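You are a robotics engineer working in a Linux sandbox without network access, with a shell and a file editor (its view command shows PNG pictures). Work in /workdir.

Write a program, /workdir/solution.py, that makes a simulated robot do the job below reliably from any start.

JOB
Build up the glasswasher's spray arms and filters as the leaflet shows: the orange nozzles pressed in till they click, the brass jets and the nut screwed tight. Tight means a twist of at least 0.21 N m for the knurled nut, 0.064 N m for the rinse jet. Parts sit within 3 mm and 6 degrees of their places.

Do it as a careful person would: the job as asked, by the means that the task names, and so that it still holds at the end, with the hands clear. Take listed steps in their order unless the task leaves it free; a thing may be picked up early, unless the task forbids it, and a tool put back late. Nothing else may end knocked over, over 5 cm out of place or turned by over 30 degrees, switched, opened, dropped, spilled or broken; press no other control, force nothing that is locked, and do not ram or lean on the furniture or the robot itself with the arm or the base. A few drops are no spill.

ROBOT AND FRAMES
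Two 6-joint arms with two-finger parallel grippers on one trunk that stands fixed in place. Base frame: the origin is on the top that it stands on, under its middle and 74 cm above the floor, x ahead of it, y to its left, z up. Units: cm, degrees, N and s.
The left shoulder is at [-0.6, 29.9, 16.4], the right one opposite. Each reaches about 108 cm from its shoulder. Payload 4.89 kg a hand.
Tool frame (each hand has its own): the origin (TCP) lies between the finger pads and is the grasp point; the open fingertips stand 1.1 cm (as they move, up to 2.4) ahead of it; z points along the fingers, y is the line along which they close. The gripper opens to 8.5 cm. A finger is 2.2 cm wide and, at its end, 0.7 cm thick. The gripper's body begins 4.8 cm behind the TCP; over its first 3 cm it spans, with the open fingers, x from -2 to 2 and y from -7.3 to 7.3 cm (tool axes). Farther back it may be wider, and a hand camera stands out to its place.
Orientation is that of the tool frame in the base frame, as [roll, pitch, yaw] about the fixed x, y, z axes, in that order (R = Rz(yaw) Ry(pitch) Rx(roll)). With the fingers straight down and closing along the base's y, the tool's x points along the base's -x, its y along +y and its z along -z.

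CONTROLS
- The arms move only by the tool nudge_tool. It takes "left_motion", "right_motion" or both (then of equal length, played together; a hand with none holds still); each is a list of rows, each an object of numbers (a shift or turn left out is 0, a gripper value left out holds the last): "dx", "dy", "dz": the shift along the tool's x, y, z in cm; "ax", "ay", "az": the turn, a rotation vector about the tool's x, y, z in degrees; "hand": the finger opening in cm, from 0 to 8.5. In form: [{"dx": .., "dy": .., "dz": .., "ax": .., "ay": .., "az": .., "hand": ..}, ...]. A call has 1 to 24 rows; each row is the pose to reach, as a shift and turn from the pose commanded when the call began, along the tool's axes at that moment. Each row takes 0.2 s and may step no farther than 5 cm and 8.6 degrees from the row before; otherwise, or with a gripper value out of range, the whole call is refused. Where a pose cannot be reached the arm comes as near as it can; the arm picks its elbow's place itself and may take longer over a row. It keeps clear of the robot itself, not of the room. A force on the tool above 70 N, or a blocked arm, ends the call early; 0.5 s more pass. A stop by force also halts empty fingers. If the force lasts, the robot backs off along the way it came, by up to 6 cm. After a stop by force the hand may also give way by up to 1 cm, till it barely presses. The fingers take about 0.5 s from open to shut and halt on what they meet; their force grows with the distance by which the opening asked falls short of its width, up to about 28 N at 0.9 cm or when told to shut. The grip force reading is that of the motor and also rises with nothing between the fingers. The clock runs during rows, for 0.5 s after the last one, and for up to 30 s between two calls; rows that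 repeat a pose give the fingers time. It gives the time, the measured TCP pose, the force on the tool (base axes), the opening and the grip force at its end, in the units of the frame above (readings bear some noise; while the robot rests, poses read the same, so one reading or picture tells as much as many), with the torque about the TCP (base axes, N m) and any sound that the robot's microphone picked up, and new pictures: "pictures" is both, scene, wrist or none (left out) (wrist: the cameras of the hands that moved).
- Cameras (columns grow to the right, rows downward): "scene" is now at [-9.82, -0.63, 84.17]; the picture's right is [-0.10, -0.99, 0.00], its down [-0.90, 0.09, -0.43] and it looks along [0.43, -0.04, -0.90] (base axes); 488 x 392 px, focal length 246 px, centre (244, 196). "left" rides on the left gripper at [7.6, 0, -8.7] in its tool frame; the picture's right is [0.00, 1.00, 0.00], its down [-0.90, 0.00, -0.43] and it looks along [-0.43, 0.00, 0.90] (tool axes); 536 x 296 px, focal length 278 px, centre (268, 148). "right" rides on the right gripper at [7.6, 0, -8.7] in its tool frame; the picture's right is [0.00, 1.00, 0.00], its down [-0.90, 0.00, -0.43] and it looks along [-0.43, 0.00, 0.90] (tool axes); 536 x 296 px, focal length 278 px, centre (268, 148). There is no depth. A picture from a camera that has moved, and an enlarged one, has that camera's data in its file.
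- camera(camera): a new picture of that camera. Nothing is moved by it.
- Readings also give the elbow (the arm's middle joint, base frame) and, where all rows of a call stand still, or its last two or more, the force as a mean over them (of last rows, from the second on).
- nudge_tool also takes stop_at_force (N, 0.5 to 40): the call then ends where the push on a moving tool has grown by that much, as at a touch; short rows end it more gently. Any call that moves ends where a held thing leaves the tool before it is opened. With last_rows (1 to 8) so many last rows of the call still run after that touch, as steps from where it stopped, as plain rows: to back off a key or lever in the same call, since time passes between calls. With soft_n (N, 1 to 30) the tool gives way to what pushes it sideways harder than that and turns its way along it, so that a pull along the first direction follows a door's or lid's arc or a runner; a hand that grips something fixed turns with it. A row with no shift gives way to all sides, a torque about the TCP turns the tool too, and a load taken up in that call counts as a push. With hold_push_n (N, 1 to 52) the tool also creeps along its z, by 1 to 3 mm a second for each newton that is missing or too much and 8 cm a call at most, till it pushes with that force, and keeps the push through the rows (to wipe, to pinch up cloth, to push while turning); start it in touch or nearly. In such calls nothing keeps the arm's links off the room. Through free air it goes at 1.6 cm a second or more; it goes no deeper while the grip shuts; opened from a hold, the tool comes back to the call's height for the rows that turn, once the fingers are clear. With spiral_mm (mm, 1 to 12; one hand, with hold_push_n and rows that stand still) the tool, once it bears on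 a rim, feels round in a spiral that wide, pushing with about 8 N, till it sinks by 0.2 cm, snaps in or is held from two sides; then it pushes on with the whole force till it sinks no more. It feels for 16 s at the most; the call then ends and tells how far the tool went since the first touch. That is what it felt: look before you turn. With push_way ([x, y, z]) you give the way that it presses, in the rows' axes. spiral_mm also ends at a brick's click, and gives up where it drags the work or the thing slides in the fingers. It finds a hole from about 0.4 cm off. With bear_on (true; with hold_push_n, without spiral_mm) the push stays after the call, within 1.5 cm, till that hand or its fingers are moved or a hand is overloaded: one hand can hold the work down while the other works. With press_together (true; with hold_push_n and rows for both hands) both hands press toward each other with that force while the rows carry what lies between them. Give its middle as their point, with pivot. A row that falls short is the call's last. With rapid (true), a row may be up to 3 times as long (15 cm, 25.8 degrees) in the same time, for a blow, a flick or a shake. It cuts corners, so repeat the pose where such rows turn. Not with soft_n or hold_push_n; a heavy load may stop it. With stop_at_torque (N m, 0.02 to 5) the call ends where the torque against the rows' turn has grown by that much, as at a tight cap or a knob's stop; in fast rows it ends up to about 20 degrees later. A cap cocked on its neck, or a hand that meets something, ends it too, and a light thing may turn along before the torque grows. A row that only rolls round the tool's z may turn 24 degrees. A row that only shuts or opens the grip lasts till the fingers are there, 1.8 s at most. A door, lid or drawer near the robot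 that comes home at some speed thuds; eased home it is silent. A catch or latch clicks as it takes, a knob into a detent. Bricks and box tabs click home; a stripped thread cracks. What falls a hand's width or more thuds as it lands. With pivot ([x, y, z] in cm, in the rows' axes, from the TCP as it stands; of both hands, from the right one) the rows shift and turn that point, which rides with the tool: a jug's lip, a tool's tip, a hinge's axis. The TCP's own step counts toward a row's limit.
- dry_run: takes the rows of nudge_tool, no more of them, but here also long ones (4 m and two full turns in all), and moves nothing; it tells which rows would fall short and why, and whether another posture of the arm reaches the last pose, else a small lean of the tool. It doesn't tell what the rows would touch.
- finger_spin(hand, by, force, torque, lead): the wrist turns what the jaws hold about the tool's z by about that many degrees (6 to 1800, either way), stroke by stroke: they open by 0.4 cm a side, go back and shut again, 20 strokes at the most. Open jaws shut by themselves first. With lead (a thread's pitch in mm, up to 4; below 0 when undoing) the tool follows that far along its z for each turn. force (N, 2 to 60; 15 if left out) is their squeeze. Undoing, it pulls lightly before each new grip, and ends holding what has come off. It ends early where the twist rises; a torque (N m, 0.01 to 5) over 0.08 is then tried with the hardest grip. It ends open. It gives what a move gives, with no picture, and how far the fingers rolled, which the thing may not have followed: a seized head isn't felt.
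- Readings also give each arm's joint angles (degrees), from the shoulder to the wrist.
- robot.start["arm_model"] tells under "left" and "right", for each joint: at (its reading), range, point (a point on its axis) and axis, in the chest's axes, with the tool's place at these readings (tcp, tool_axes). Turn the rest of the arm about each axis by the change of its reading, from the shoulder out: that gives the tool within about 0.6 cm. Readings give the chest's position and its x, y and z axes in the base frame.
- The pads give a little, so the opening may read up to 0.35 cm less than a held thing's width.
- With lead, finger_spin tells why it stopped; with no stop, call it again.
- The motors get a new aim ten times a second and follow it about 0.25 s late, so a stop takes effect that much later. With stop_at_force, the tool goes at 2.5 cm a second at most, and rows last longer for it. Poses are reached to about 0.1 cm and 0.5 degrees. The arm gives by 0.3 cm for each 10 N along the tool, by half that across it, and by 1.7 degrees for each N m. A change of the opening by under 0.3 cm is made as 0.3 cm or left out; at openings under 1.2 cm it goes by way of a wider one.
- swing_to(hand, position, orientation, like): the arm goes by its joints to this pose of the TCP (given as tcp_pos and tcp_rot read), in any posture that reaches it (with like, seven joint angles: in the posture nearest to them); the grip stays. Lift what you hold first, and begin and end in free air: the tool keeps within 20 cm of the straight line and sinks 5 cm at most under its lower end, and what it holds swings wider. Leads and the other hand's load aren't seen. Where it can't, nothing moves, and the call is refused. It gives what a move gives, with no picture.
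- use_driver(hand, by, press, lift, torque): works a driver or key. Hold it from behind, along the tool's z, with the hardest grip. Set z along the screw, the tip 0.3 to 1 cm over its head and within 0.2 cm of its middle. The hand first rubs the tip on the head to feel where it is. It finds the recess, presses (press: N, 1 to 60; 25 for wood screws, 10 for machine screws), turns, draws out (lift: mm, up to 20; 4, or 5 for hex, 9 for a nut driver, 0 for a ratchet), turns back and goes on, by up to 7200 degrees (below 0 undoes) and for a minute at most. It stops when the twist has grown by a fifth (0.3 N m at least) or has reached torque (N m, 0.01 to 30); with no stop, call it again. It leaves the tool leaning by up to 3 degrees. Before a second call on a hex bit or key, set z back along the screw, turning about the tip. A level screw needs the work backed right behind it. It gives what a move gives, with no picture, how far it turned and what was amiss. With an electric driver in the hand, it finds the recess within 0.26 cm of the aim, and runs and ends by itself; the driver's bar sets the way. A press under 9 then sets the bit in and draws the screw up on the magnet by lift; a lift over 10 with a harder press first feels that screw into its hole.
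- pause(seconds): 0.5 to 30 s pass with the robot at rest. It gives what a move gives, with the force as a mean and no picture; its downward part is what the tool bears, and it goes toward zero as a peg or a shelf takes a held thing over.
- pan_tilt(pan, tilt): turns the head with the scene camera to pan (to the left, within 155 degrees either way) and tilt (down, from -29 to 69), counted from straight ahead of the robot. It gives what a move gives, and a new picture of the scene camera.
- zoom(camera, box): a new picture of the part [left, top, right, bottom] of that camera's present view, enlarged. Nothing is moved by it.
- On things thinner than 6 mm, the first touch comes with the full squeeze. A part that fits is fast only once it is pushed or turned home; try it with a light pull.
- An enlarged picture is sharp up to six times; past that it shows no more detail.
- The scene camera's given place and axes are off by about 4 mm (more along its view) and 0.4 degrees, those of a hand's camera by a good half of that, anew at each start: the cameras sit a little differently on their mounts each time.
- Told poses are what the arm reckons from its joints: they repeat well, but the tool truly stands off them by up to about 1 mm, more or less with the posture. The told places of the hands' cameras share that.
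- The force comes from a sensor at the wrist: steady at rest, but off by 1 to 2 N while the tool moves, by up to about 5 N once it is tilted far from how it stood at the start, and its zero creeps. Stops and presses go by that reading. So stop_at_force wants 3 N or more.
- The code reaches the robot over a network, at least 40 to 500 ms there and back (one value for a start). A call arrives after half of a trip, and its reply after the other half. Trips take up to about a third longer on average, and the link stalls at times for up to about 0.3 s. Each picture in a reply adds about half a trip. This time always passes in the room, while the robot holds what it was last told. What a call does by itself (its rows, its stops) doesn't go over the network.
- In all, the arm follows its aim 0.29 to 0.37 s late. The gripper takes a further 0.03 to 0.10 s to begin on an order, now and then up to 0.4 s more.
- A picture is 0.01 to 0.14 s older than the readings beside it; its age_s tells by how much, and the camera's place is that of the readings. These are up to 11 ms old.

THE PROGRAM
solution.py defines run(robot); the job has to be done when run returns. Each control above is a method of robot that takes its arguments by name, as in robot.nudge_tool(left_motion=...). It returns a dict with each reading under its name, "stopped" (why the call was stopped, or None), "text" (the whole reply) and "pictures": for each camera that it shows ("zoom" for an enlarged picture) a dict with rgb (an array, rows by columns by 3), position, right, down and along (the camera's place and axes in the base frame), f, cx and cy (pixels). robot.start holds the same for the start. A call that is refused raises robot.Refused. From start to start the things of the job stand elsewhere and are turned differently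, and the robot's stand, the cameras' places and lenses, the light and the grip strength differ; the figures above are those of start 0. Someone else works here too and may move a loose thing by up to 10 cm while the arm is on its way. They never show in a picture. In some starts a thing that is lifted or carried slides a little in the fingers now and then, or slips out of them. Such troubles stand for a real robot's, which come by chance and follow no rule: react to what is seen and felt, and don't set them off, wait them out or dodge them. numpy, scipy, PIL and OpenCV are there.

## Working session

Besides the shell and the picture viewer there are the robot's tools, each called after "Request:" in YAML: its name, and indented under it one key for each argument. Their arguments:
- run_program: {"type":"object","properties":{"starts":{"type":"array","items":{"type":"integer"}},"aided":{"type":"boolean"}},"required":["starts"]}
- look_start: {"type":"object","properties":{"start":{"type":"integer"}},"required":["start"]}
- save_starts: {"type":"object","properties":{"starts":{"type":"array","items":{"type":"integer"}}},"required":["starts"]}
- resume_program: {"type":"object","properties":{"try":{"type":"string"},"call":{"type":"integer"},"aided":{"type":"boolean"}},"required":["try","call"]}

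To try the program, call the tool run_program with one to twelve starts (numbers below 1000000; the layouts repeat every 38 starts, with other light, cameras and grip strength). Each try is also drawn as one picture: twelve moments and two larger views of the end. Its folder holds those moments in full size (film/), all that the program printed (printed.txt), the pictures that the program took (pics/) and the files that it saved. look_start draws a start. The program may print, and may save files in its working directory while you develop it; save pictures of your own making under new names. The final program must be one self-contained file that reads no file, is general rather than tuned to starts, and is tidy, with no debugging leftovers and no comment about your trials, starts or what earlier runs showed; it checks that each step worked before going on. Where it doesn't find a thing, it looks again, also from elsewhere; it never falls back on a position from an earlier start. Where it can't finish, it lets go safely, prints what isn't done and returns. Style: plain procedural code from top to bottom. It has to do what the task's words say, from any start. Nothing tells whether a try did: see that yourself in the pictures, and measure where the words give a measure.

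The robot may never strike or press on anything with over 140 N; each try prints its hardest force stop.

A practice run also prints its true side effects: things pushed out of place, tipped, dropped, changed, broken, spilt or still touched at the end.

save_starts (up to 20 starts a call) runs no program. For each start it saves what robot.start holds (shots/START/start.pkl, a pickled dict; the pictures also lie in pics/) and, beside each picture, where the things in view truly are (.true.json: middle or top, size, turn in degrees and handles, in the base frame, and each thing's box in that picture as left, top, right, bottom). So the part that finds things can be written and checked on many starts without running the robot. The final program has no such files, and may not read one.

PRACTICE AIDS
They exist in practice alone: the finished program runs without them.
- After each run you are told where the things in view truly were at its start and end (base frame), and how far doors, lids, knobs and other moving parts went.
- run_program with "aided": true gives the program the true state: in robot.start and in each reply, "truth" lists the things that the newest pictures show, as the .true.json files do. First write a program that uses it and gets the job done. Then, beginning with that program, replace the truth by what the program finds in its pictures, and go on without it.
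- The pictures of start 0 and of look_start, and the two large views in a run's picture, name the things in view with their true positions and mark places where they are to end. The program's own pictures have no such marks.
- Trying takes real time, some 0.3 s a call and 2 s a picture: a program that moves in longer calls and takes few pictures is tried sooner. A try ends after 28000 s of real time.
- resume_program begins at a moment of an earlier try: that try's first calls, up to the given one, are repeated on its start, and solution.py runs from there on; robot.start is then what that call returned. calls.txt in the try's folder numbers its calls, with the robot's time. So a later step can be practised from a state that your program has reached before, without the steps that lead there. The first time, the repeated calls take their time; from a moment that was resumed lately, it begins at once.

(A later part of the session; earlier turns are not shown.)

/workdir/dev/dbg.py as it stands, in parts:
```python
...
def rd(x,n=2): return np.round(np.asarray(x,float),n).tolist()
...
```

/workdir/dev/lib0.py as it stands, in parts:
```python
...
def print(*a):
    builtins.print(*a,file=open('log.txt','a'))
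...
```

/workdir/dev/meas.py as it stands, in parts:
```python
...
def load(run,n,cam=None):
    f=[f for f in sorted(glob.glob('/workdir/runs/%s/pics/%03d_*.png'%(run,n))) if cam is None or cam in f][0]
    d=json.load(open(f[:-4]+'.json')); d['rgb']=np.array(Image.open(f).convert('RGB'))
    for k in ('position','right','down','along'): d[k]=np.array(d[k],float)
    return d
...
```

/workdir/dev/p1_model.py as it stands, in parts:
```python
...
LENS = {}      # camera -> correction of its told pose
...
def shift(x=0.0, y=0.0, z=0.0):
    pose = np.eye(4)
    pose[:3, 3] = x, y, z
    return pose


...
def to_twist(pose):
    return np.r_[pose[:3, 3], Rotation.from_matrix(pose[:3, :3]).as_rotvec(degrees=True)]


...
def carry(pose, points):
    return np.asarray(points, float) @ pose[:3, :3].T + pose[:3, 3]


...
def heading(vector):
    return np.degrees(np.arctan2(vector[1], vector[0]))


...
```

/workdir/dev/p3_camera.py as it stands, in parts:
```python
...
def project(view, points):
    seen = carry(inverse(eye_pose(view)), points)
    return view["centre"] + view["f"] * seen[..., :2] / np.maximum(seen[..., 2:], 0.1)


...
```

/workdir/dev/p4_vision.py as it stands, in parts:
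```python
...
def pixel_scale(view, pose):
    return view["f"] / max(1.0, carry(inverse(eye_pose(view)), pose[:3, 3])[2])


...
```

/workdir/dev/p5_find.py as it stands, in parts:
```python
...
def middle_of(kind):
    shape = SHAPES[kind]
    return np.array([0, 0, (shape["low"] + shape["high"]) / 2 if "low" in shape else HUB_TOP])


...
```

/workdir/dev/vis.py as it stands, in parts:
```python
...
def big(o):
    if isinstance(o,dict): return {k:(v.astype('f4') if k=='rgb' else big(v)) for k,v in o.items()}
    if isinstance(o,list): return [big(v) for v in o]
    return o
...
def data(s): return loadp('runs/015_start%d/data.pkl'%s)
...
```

View /workdir/tmp/m.png

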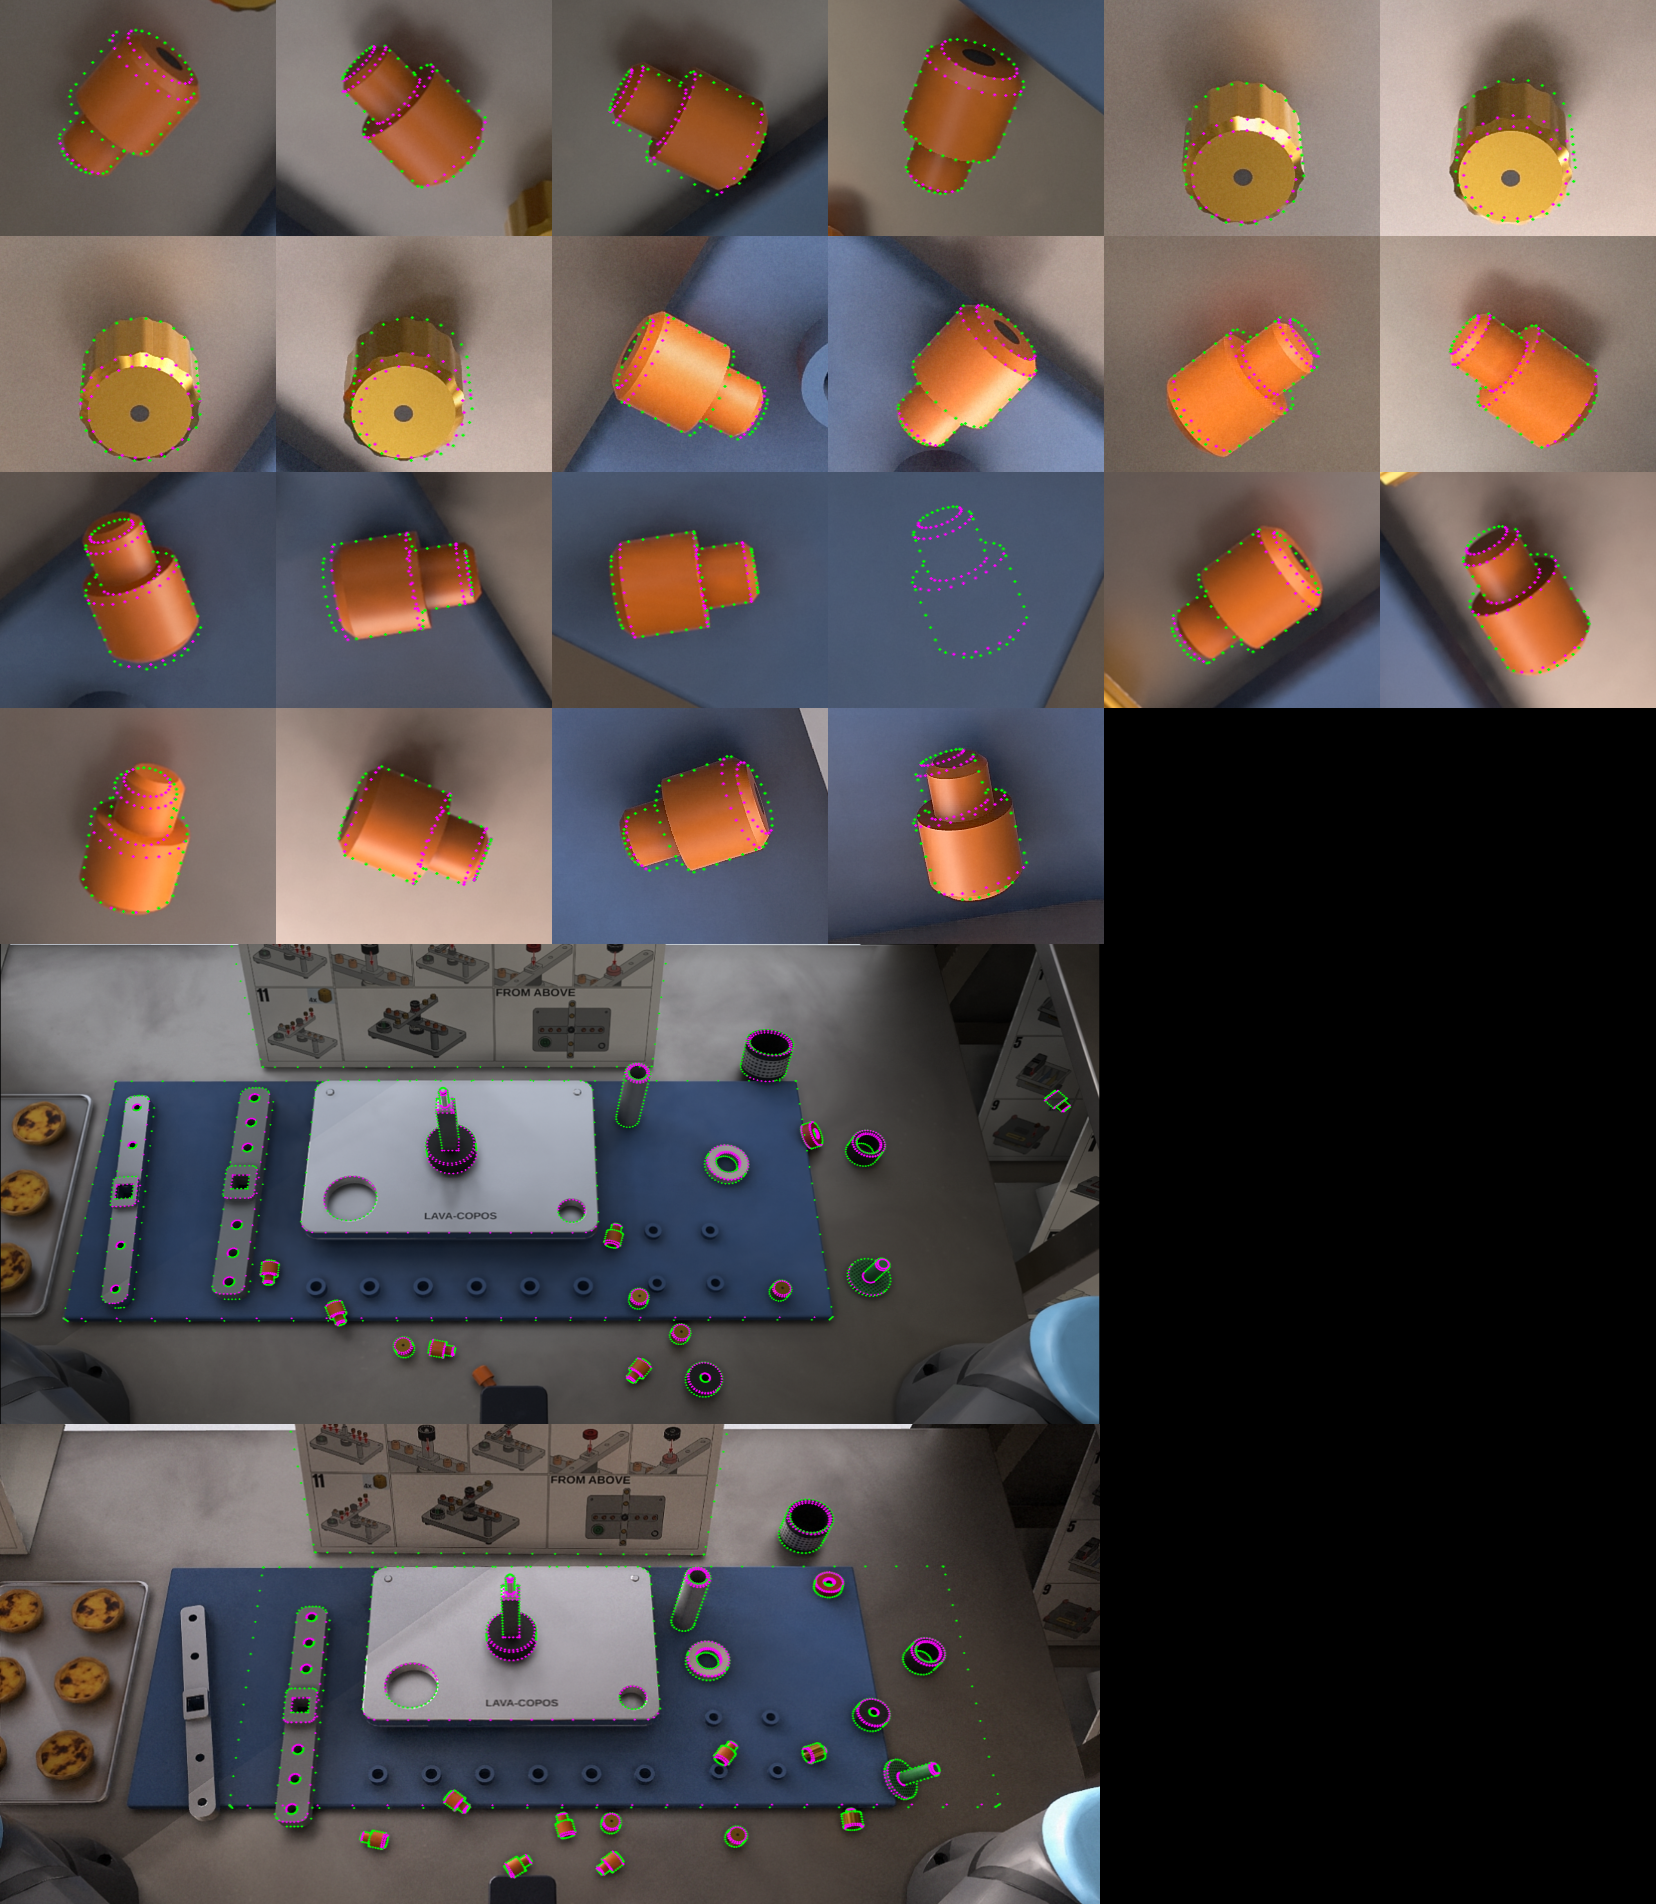

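```bash
cd /workdir && cat > tmp/c.py <<'E'
exec(open('/workdir/dev/vis.py').read())
ALL=pickle.load(open('tmp/parts.pkl','rb'))
for s in (13,6,11):
  for a in ALL:
    if a['s']==s and a['kind'] in('wash nozzle','rinse jet','thrust washer','knurled nut') and a['t']['tilt'] in(0,90) and a['views'][0]['camera']=='left':
        LENS.update(a['lens']); V=big(a['views']); k=a['kind']; o=[]
        for v in V:
            p,m=fit([v],k,a['pose'],[.2,.2,.2,3,3,0],.5); c=carry(p,middle_of(k)); e=(project(v,c)-project(v,np.array(a['t']['centre'])))/pixel_scale(v,p)
            o.append((rd(e),rd(m[0]),round(heading(v['told'][:3,0]))))
        print(s,k,a['t']['centre'],o)
D=data(13); LENS.update([a for a in ALL if a['s']==13][0]['lens'])
for v in D['calib']:
    p,m=fit([v],'plate',shift(33.3,1,1.2),[.2,.2,.2,0,0,.5],.5); print(v['camera'],rd(to_twist(p)[[0,1,2,5]]),rd(m),end='; ')
E
python3 tmp/c.py; cat runs/015_start13/pics/*zoom.json | tr '}' '\n' | grep -o 'age_s.*' | tr '\n' ' ' | head -c 400; sed -n '20,26p' runs/015_start13/calls.txt
```

```text
13 rinse jet [11.4, 11.8, 1.0] [([0.1, 0.21], 0.45, 30), ([-0.24, 0.06], 0.94, 130)]
13 rinse jet [14.2, 5.4, 1.0] [([0.03, 0.14], 0.91, 30), ([-0.24, 0.06], 0.94, 130)]
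13 wash nozzle [9.9, 2.9, 0.8] [([0.01, 0.16], 0.95, 30), ([0.03, -0.03], 0.94, -70)]
13 wash nozzle [17.2, 2.1, 2.0] [([0.03, 0.16], 0.92, 30), ([-0.24, 0.08], 0.96, 130)]
13 wash nozzle [12.5, -27.8, 0.8] [([0.02, 0.17], 0.94, 12), ([0.05, -0.1], 0.95, -89)]
6 wash nozzle [21.0, 23.1, 2.0] [([0.04, -0.08], 0.42, 70), ([0.14, -0.01], 0.91, 170)]
6 wash nozzle [16.7, 16.3, 2.0] [([0.03, -0.07], 0.9, 50), ([0.16, 0.04], 0.9, 150)]
6 rinse jet [13.5, 10.1, 1.0] [([-0.07, -0.06], 0.94, 30), ([0.16, -0.06], 0.97, 130)]
6 wash nozzle [13.4, 6.6, 0.8] [([-0.05, -0.07], 0.94, 30), ([0.21, -0.02], 0.92, 130)]
6 wash nozzle [10.4, 2.6, 0.8] [([-0.03, -0.04], 0.99, 30), ([-0.02, 0.12], 0.95, -70)]
11 wash nozzle [14.9, 11.3, 0.8] [([0.01, -0.09], 0.88, 50), ([-0.07, 0.08], 0.95, -50)]
11 wash nozzle [10.6, 11.0, 0.8] [([0.08, -0.06], 0.96, 30), ([0.16, 0.09], 0.98, 130)]
11 rinse jet [21.9, 7.3, 2.2] [([0.07, -0.11], 0.86, 50), ([-0.13, 0.14], 0.48, -50)]
left [33.42, 0.96, 1.21, 0.15] [0.91]; left [33.46, 0.91, 1.22, 0.01] [0.9]; left [33.56, 0.94, 1.23, 0.09] [0.85]; left [33.48, 1.03, 1.28, 0.09] [0.87]; left [33.44, 0.94, 1.28, 0.03] [0.87]; left [33.42, 0.93, 1.25, 0.09] [0.91]; left [33.38, 0.95, 1.21, 0.15] [0.83]; left [33.49, 0.89, 1.25, -0.01] [0.82]; left [33.4, 1.01, 1.2, 0.23] [0.89]; right [33.27, 0.94, 1.19, 0.12] [0.87]; right [33.3, 0.96, 1.2, -0.03] [0.87]; right [33.3, 0.95, 1.23, 0.03] [0.85]; right [33.22, 0.97, 1.24, 0.04] [0.85]; right [33.32, 0.98, 1.24, -0.02] [0.85]; right [33.29, 0.97, 1.19, 0.09] [0.9]; right [33.27, 0.94, 1.16, -0.07] [0.82]; right [33.3, 0.96, 1.15, -0.05] [0.82]; right [33.27, 0.99, 1.19, 0.03] [0.86]; age_s": 0.026 age_s": 0.022 age_s": 0.035 age_s": 0.038 age_s": 0.051 age_s": 0.02 age_s": 0.043 age_s": 0.046 age_s": 0.026 age_s":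 0.029 age_s": 0.032 age_s": 0.051 age_s": 0.026 age_s": 0.046 age_s": 0.034 age_s": 0.042 age_s": 0.035 age_s": 0.023 age_s": 0.026 age_s": 0.046 age_s": 0.031 age_s": 0.043 age_s": 0.021 age_s": 0.041 age_s": 0.029 age_s": 0.032 age_s": 0.029 age_s": 0.047 age_s": 020 24.5 s nudge_tool
21 24.6 s zoom
22 28.3 s nudge_tool
23 28.5 s zoom
24 34.2 s nudge_tool
25 38.2 s nudge_tool
26 38.4 s zoom
```

```bash
cd /workdir; ls dev dev/tmp; wc -l dev/p*.py; cat dev/build.sh; cat dev/dbg.py
```

```text
dev:
build.sh
dbg.py
dims.py
lib0.py
meas.py
mont.py
ortho.py
p1_model.py
p2_motion.py
p3_camera.py
p4_vision.py
p5_find.py
t1.py
t2.py
t3.py
t4.py
t5.py
t6.py
t7.py
vis.py
  327 dev/p1_model.py
  134 dev/p2_motion.py
   95 dev/p3_camera.py
  205 dev/p4_vision.py
  219 dev/p5_find.py
  980 total
#!/bin/bash
# usage: build.sh file...   (dev build with the debug helpers)
cd /workdir/dev; cat p1_model.py dbg.py "$@" > ../solution.py
import builtins, pickle, time, json
def log(*a):
    builtins.print('[%.0f]'%READ.get('clock',0),*a,file=open('log.txt','a'))
def rd(x,n=2): return np.round(np.asarray(x,float),n).tolist()
def trace(hand,poses,opening,options,reply):
    if reply['stopped'] or options or opening is not None or 'sound' in reply['text'].lower():
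        extra=[l for l in reply['text'].split('\n') if not l.startswith(('left_','right_','chest','head','clock'))]
        log('   send',hand,len(poses),opening,options,'|',reply['stopped'],'| z err',rd(tool_now(hand)[:3,3]-poses[-1][:3,3]),'F',READ[hand+'_wrist_force'],'w',READ[hand+'_gripper_width'],extra)
def keep(name,obj):
    def small(o):
        if isinstance(o,dict): return {k:(np.clip(v,0,255).astype('u1') if k=='rgb' and o.get('camera')!='scene' else v.astype('f2') if k=='rgb' else small(v)) for k,v in o.items() if k not in('cache',)}
        if isinstance(o,list): return [small(v) for v in o]
        return o
    pickle.dump(small(obj),open(name+'.pkl','wb'))ls: cannot access 'dev/tmp': No such file or directory
```

```bash
cd /workdir; cat dev/p1_model.py
```

```text
"""Build up the glasswasher's spray arms and filters as the leaflet shows.

The head camera finds the parts and the hand cameras measure them, both by fitting
edge models. Every move is planned clear of what was found. Units: cm, degrees, N.
Poses are 4 x 4 matrices; a part's z axis points up when it is in its place.
"""
import cv2
import numpy as np
from scipy import ndimage
from scipy.optimize import linear_sum_assignment
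from scipy.spatial.transform import Rotation

RANDOM = np.random.default_rng(0)
READ = {}      # the latest readings
AIM = {}       # hand -> the pose last commanded
LENS = {}      # camera -> correction of its told pose
WORLD = {}     # name -> {"kind", "pose"} of all that has been found
HELD = {}      # hand -> (name, pose in the tool's frame)


# ---------------------------------------------------------------- poses

def shift(x=0.0, y=0.0, z=0.0):
    pose = np.eye(4)
    pose[:3, 3] = x, y, z
    return pose


def turn(axis, degrees):
    i, j = {"x": (1, 2), "y": (2, 0), "z": (0, 1)}[axis]
    c, s = np.cos(np.radians(degrees)), np.sin(np.radians(degrees))
    pose = np.eye(4)
    pose[i, i], pose[i, j], pose[j, i], pose[j, j] = c, -s, s, c
    return pose


def from_twist(twist):
    """The pose of a shift and a rotation vector."""
    pose = shift(*twist[:3])
    pose[:3, :3] = Rotation.from_rotvec(twist[3:], degrees=True).as_matrix()
    return pose


def to_twist(pose):
    return np.r_[pose[:3, 3], Rotation.from_matrix(pose[:3, :3]).as_rotvec(degrees=True)]


def inverse(pose):
    result = np.eye(4)
    result[:3, :3] = pose[:3, :3].T
    result[:3, 3] = -pose[:3, 3] @ pose[:3, :3]
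    return result


def carry(pose, points):
    return np.asarray(points, float) @ pose[:3, :3].T + pose[:3, 3]


def length(vectors):
    return np.linalg.norm(vectors, axis=-1)


def angle(a, b):
    return np.degrees(np.arccos(np.clip(a @ b / length(a) / length(b), -1, 1)))


def heading(vector):
    return np.degrees(np.arctan2(vector[1], vector[0]))


def downward(yaw=0.0, tilt=0.0):
    """Fingers down; a tilt above zero leans the gripper's body toward its camera's side."""
    return turn("z", yaw) @ turn("y", 180 - tilt)


# ---------------------------------------------------------------- shapes

def box(low, high, pose=np.eye(4)):
    """A solid is (pose, half sizes, ring radius); a box has a ring radius below zero."""
    low, high = np.array(low, float), np.array(high, float)
    return pose @ shift(*(low + high) / 2), (high - low) / 2, -1.0


def tube(outer, inner, low, high, x=0.0, y=0.0, pose=np.eye(4)):
    inner = inner or -outer
    half = np.array([(outer - inner) / 2, 1e3, (high - low) / 2])
    return pose @ shift(x, y, (low + high) / 2), half, (outer + inner) / 2


def placed(solids, pose):
    return [(pose @ own, half, ring) for own, half, ring in solids]


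def packed(solids):
    poses, halves, rings = (np.array(column) for column in zip(*solids))
    return np.linalg.inv(poses)[:, :3].astype("f4"), halves.astype("f4"), rings.astype("f4")


def distances(points, pack):
    """Signed distance from each point to the nearest solid."""
    inverses, halves, rings = pack
    local = inverses[:, :, :3] @ points.T.astype("f4") + inverses[:, :, 3:]
    round_ = rings >= 0
    local[round_, 0] = np.hypot(local[round_, 0], local[round_, 1]) - rings[round_, None]
    over = np.abs(local) - halves[:, :, None]
    return (np.sqrt((np.maximum(over, 0) ** 2).sum(1)) + np.minimum(over.max(1), 0)).min(0)


def sweep(profile, x=0.0, y=0.0, core=(0.0, 0.0), pose=np.eye(4)):
    """A profile of (radius, height), led round a point or round a rectangle of half sizes core.

    It runs upward on outer walls; its two ends only give the slopes of the outermost faces.
    """
    return np.array(profile, float), np.array(core, float), pose @ shift(x, y)


def hole_profile(radius, top):
    return [(radius + 1, top), (radius, top), (radius, top - 1)]


def round_shape(profile, tubes):
    """A turned part, from its visible profile and its tubes (outer, inner, low, high)."""
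    tubes = np.array(tubes, float)
    return dict(sweeps=[sweep(profile)], solids=[tube(*one) for one in tubes], tubes=tubes,
                radius=tubes[:, 0].max(), low=tubes[:, 2].min(), high=tubes[:, 3].max())


def ring_shape(outer, inner, height, c=0.05, d=0.1):
    loop = [(inner + d, 0), (outer - c, 0), (outer, c), (outer, height - c), (outer - c, height),
            (inner + d, height), (inner, height - d), (inner, d)]
    return round_shape(loop + loop[:2], [(outer, inner, 0, height)])


def plug_shape(head, c, peg, depth, d):
    profile = [(0, -depth), (peg - d, -depth), (peg, d - depth), (peg, 0), (head, 0), (head, 1.4 - c),
               (head - c, 1.4), (0, 1.4)]
    return round_shape(profile, [(head, 0, 0, 1.4), (peg, 0, -depth, 0)])


def arm_shape(half_width, thick, hub, hub_half, corner, holes, bore):
    sweeps = [sweep([(0, 0), (1.0, 0), (1.0, thick), (0, thick)], core=(11.0, half_width - 1.0)),
              sweep([(corner, thick - 1), (corner, hub), (0, hub)], core=(hub_half - corner, half_width - corner)),
              sweep(hole_profile(0.02, hub), core=(0.78, 0.78))]
    sweeps += [sweep(hole_profile(bore, thick), x) for x in holes]
    solids = [box((-12, -half_width, 0), (12, half_width, thick)),
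              box((-hub_half, -half_width, 0), (hub_half, half_width, hub))]
    return dict(sweeps=sweeps, solids=solids, radius=half_width, low=0.0, high=hub, holes=holes, thick=thick)


BOARD_TOP, PLATE_TOP, HUB_TOP, SQUARE_TOP, THREAD_TOP = 1.2, 3.4, 5.4, 13.0, 15.4
CUP_SEAT, PIPE_SEAT = (-5.2, 9.5), (-6.6, -11.5)
SOCKETS = ([(-10.7, 12.0 - 4.8 * i) for i in range(6)]
           + [(x, y) for x in (-10.0, -4.5) for y in (-19.0, -24.5)])
TRAY = box((-15, 38, -3), (14, 70, 3))     # beside the board, with tarts on it
LEAFLET_FACE = shift(-9.65) @ turn("y", 20)

SHAPES = {
    "board": dict(
        sweeps=[sweep([(0, 0.15), (0.1, 0.15), (0.1, BOARD_TOP - 0.2), (0, BOARD_TOP - 0.2)], core=(13.9, 35.9))],
        solids=[box((-14, -36, 0), (14, 36, BOARD_TOP)), tube(0.8, 0, 0, 2.8, 9.0, -17.8)]
        + [tube(0.9, 0, 0, 2.2, x, y) for x, y in SOCKETS]),
    "leaflet": dict(
        sweeps=[sweep([(0.1, -0.3), (0.1, 0), (0, 0)], -14.1, core=(14.0, 20.9),
                      pose=LEAFLET_FACE @ turn("y", 90) @ turn("x", 180))],
        solids=[box((0, -21, -3), (9, 21, 28.2), LEAFLET_FACE), box((-1, -21, -3), (10, 21, 24))]),
    "plate": dict(
        sweeps=[sweep([(1.5, 0), (1.5, PLATE_TOP - 0.05), (0, PLATE_TOP)], core=(7.5, 12.5)),
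                sweep(hole_profile(2.49, PLATE_TOP - 0.02), *CUP_SEAT),
                sweep(hole_profile(1.27, PLATE_TOP - 0.02), *PIPE_SEAT),
                sweep([(3, PLATE_TOP), (2.39, PLATE_TOP), (2.39, HUB_TOP - 0.15), (2.24, HUB_TOP), (0, HUB_TOP)]),
                sweep([(1, HUB_TOP), (0.02, HUB_TOP), (0.02, SQUARE_TOP - 0.3), (-0.16, SQUARE_TOP),
                       (-0.5, SQUARE_TOP)], core=(0.76, 0.76)),
                sweep([(0.6, SQUARE_TOP), (0.38, SQUARE_TOP), (0.38, THREAD_TOP - 0.28), (0.27, THREAD_TOP),
                       (0, THREAD_TOP)])],
        solids=[box((-9, -14, 0), (9, 14, PLATE_TOP)), tube(2.4, 0, 0, HUB_TOP),
                box((-0.75, -0.75, 0), (0.75, 0.75, SQUARE_TOP - 0.1)), tube(0.4, 0, 0, THREAD_TOP)]),
    "overflow pipe": ring_shape(1.2, 0.86, 9.0, 0.12, 0.01),
    "filter cup": round_shape([(0, 0), (2.15, 0), (2.4, 0.25), (2.4, 3.8), (2.19, 3.8), (2.035, 3.65), (2.035, 1)],
                              [(2.4, 2.035, 0, 3.8), (2.4, 0, 0, 0.3)]),
    "fine sieve": round_shape([(0, 0), (1.75, 0), (2.0, 0.25), (2.0, 0.6), (0.65, 0.6), (0.65, 4.05), (0.5, 4.2),
                               (0, 4.2)], [(2.0, 0, 0, 0.6), (0.65, 0, 0, 4.2)]),
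    "bearing ring": ring_shape(2.1, 1.165, 1.0),
    "wash arm": arm_shape(1.5, 1.6, 2.4, 1.88, 0.6, (-10.7, -7.6, -4.5, 4.5, 7.6, 10.7), 0.5),
    "wash nozzle": plug_shape(0.8, 0.18, 0.5, 0.9, 0.13),
    "spacer sleeve": ring_shape(1.645, 1.17, 2.2),
    "rinse arm": arm_shape(1.2, 1.4, 2.0, 1.7, 0.4, (-10.5, -5.8, 5.8, 10.5), 0.39),
    "thrust washer": ring_shape(1.4, 0.44, 1.0),
    "knurled nut": round_shape([(0, 0.63), (1.56, 0.63), (1.56, 1.82), (1.48, 1.9), (0.425, 1.9), (0.425, 1)],
                               [(1.56, 0.425, 0.63, 1.9), (1.1, 0.425, 0, 0.63)]),
    "rinse jet": plug_shape(0.87, 0.12, 0.38, 0.5, 0.1),
}


# ---------------------------------------------------------------- the robot's body

SIDE = {"left": -1, "right": 1}
OTHER = {"left": "right", "right": "left"}
JOINT_LOW = np.array([-165, -90, 8, -60, 10, -170])
JOINT_HIGH = np.array([165, 105, 161, 265, 165, 170])
PARKED = np.array([40.0, -35, 70, 35, 90, 40])
CAMERA = shift(7.6, 0, -8.7) @ turn("y", -25.5) @ turn("z", 90)
ROOM = [box((-40, -90, -9), (90, 90, 0)),                     # the table
        box((66, -90, 0), (90, 90, 120)),                     # the window
        box((18, -90, 0), (90, -59, 120)),                    # the shelf
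        box((40, 48, 0), (90, 90, 30)),                       # the next job's things
        tube(5.5, 0, 0, 10), box((0, -2.7, 7), (7.7, 2.7, 10.5)),
        tube(2.0, 0, 0, 80, pose=shift(0, 0, 10) @ turn("y", -11)),
        tube(7.6, 0, 0, 23, 6, 42), tube(7.6, 0, 0, 23, 6, -42)]


def arm_frames(hand, q):
    """Frames at the shoulder, the elbow, the first wrist joint and the tool."""
    side = SIDE[hand]
    shoulder = shift(6, -42 * side, 16.4) @ turn("z", side * q[0]) @ turn("y", q[1])
    elbow = shoulder @ shift(z=42.5) @ turn("y", q[2])
    wrist = elbow @ shift(z=39.2) @ turn("y", -q[3])
    tool = (wrist @ shift(10, 13.4 * side) @ turn("x", side * (90 - q[4])) @ turn("y", 180)
            @ turn("z", side * q[5]) @ shift(z=24.2))
    return shoulder, elbow, wrist, tool


def joints_for(hand, tool):
    """The joint angles that reach a pose with the elbow up, or None."""
    side = SIDE[hand]
    wrist = carry(tool, (0, 0, -24.2)) - (6, -42 * side, 16.4)
    radius = length(wrist[:2])
    if radius < 16:
        return None
    swing = heading(wrist) - side * np.degrees(np.arcsin(13.4 / radius))
    m = turn("z", -swing) @ tool @ turn("y", 180)
    pitch, roll, spin = np.degrees([np.arctan2(m[0, 2], m[2, 2]), np.arcsin(np.clip(-m[1, 2], -1, 1)),
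                                    np.arctan2(m[1, 0], m[1, 1])])
    x, _, z = carry(turn("z", -swing), wrist) - carry(turn("y", pitch), (10, 0, 0))
    bend = (x * x + z * z - 42.5 ** 2 - 39.2 ** 2) / (2 * 42.5 * 39.2)
    if abs(bend) > 1:
        return None
    elbow = np.degrees(np.arccos(bend))
    lift = np.degrees(np.arctan2(x, z) - np.arctan2(39.2 * np.sqrt(1 - bend ** 2), 42.5 + 39.2 * bend))
    q = np.array([side * swing, lift, elbow, lift + elbow - pitch, 90 - side * roll, -side * spin])
    return q if (q > JOINT_LOW).all() and (q < JOINT_HIGH).all() else None


def joints_now(hand):
    return np.delete(READ[hand + "_joint angles"], 2)


def tool_now(hand):
    pose = shift(*READ[hand + "_tcp_pos"])
    pose[:3, :3] = Rotation.from_euler("xyz", READ[hand + "_tcp_rot"], degrees=True).as_matrix()
    return pose


def fingertip(opening):
    """How far the fingertips stand ahead of the TCP."""
    return np.sqrt(5.75 ** 2 - (opening / 2 - 0.55) ** 2) - 3.3


def finger_solids(opening):
    tip, half = fingertip(opening), opening / 2
    finger = [box((-1.1, half, tip - 1.3), (1.1, half + 0.7, tip)),
              box((-1.3, half, tip - 6), (1.3, half + 1.5, tip - 1.3))]
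    return finger + placed(finger, turn("z", 180))


def hand_balls(opening):
    """Balls (x, y, z, radius with a margin) that cover the gripper, in the tool's frame."""
    tip, half = fingertip(opening), opening / 2
    balls = [(x, half + y, tip - z, 0.04) for x in (-1.1, -0.37, 0.37, 1.1)
             for y, z in ((0, 0), (0.7, 0), (0, 0.7), (0.7, 0.7), (1.4, 1.4), (0, 1.6), (1.4, 2.5), (0, 2.7),
                          (1.4, 3.6))]
    balls += [(0, half + 1.3, tip - 5.1, 2.0), (0, 5.0 + half / 5, -5.6, 2.2), (0, 4.8 + half / 5, -7.8, 2.2),
              (0, (half + 6) / 2, -4.3, 2.0), (0, 1.1, -6.9, 2.2), (0, 2.8, -6.9, 2.2), (0, 1.8, -9.2, 2.7),
              (-4.1, 0.6, -9.8, 2.2), (-4.1, 0.6, -11.4, 2.2)]
    balls += [(x, -y, z, r) for x, y, z, r in balls]
    balls += [(7.9, 0, -10.3, 3.0), (5, 0, -12, 2.0), (0, 0, -12, 4.4), (0, 0, -15, 4.6), (0, 0, -18.5, 5.0),
              (0, 0, -22, 5.2), (0, 0, -26, 5.4)]
    return np.array(balls)


def arm_balls(hand, q):
    """Balls over the forearm and the wrist, and the upper arm as a solid."""
    side = SIDE[hand]
    shoulder, elbow, wrist, _ = arm_frames(hand, q)
    centres = np.r_[carry(elbow, [(0, 0, z) for z in (0, 7, 14, 21, 27, 33, 39)]),
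                    carry(wrist, [(0, 6.5 * side, 0), (-2, 13.4 * side, 0), (4, 13.4 * side, 0)])]
    upper = [tube(5.4, 0, 0, 42.5, 0, 13.8 * side, shoulder),
             tube(6.2, 0, 0, 21, pose=shoulder @ turn("x", -90 * side))]
    return np.c_[centres, np.full(len(centres), 5.6)], upper


def moved_balls(pose, balls):
    return np.c_[carry(pose, balls[:, :3]), balls[:, 3]]


def part_balls(kind):
    shape = SHAPES[kind]
    if "holes" in shape:
        return np.array([(x, 0, 1.2, 1.8) for x in np.linspace(-11, 11, 12)])
    heights = np.linspace(shape["low"], shape["high"], 4)
    return np.array([(shape["radius"] * np.cos(a), shape["radius"] * np.sin(a), z, 0.0)
                     for a in np.arange(8) * np.pi / 4 for z in heights])


def obstacles(hand, without=(), idle=PARKED):
    """All that this hand and its arm must keep clear of, with the other arm at the angles idle."""
    solids = list(ROOM)
    skipped = set(without) | {name for name, _ in HELD.values()}
    for name, thing in WORLD.items():
        if name not in skipped:
            solids += placed(SHAPES[thing["kind"]]["solids"], thing["pose"])
    if "board" in WORLD:
        solids += placed([TRAY], WORLD["board"]["pose"])
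    shoulder, elbow, _, tool = arm_frames(OTHER[hand], idle)
    solids += arm_balls(OTHER[hand], idle)[1] + [tube(6, 0, -6, 45, pose=elbow), tube(10, 0, -30, 2, pose=tool)]
    return packed(solids)


def clearance(hand, tool, balls, pack, q=None):
    """The least gap round the gripper's balls and its arm at a pose; below zero where it won't do."""
    q = joints_for(hand, tool) if q is None else q
    if q is None:
        return -99.0
    arm, upper = arm_balls(hand, q)
    gripper = moved_balls(tool, balls)
    every = np.r_[gripper, arm]
    return min((distances(every[:, :3], pack) - every[:, 3]).min(),
               (distances(gripper[:, :3], packed(upper)) - gripper[:, 3]).min() - 0.5)
```

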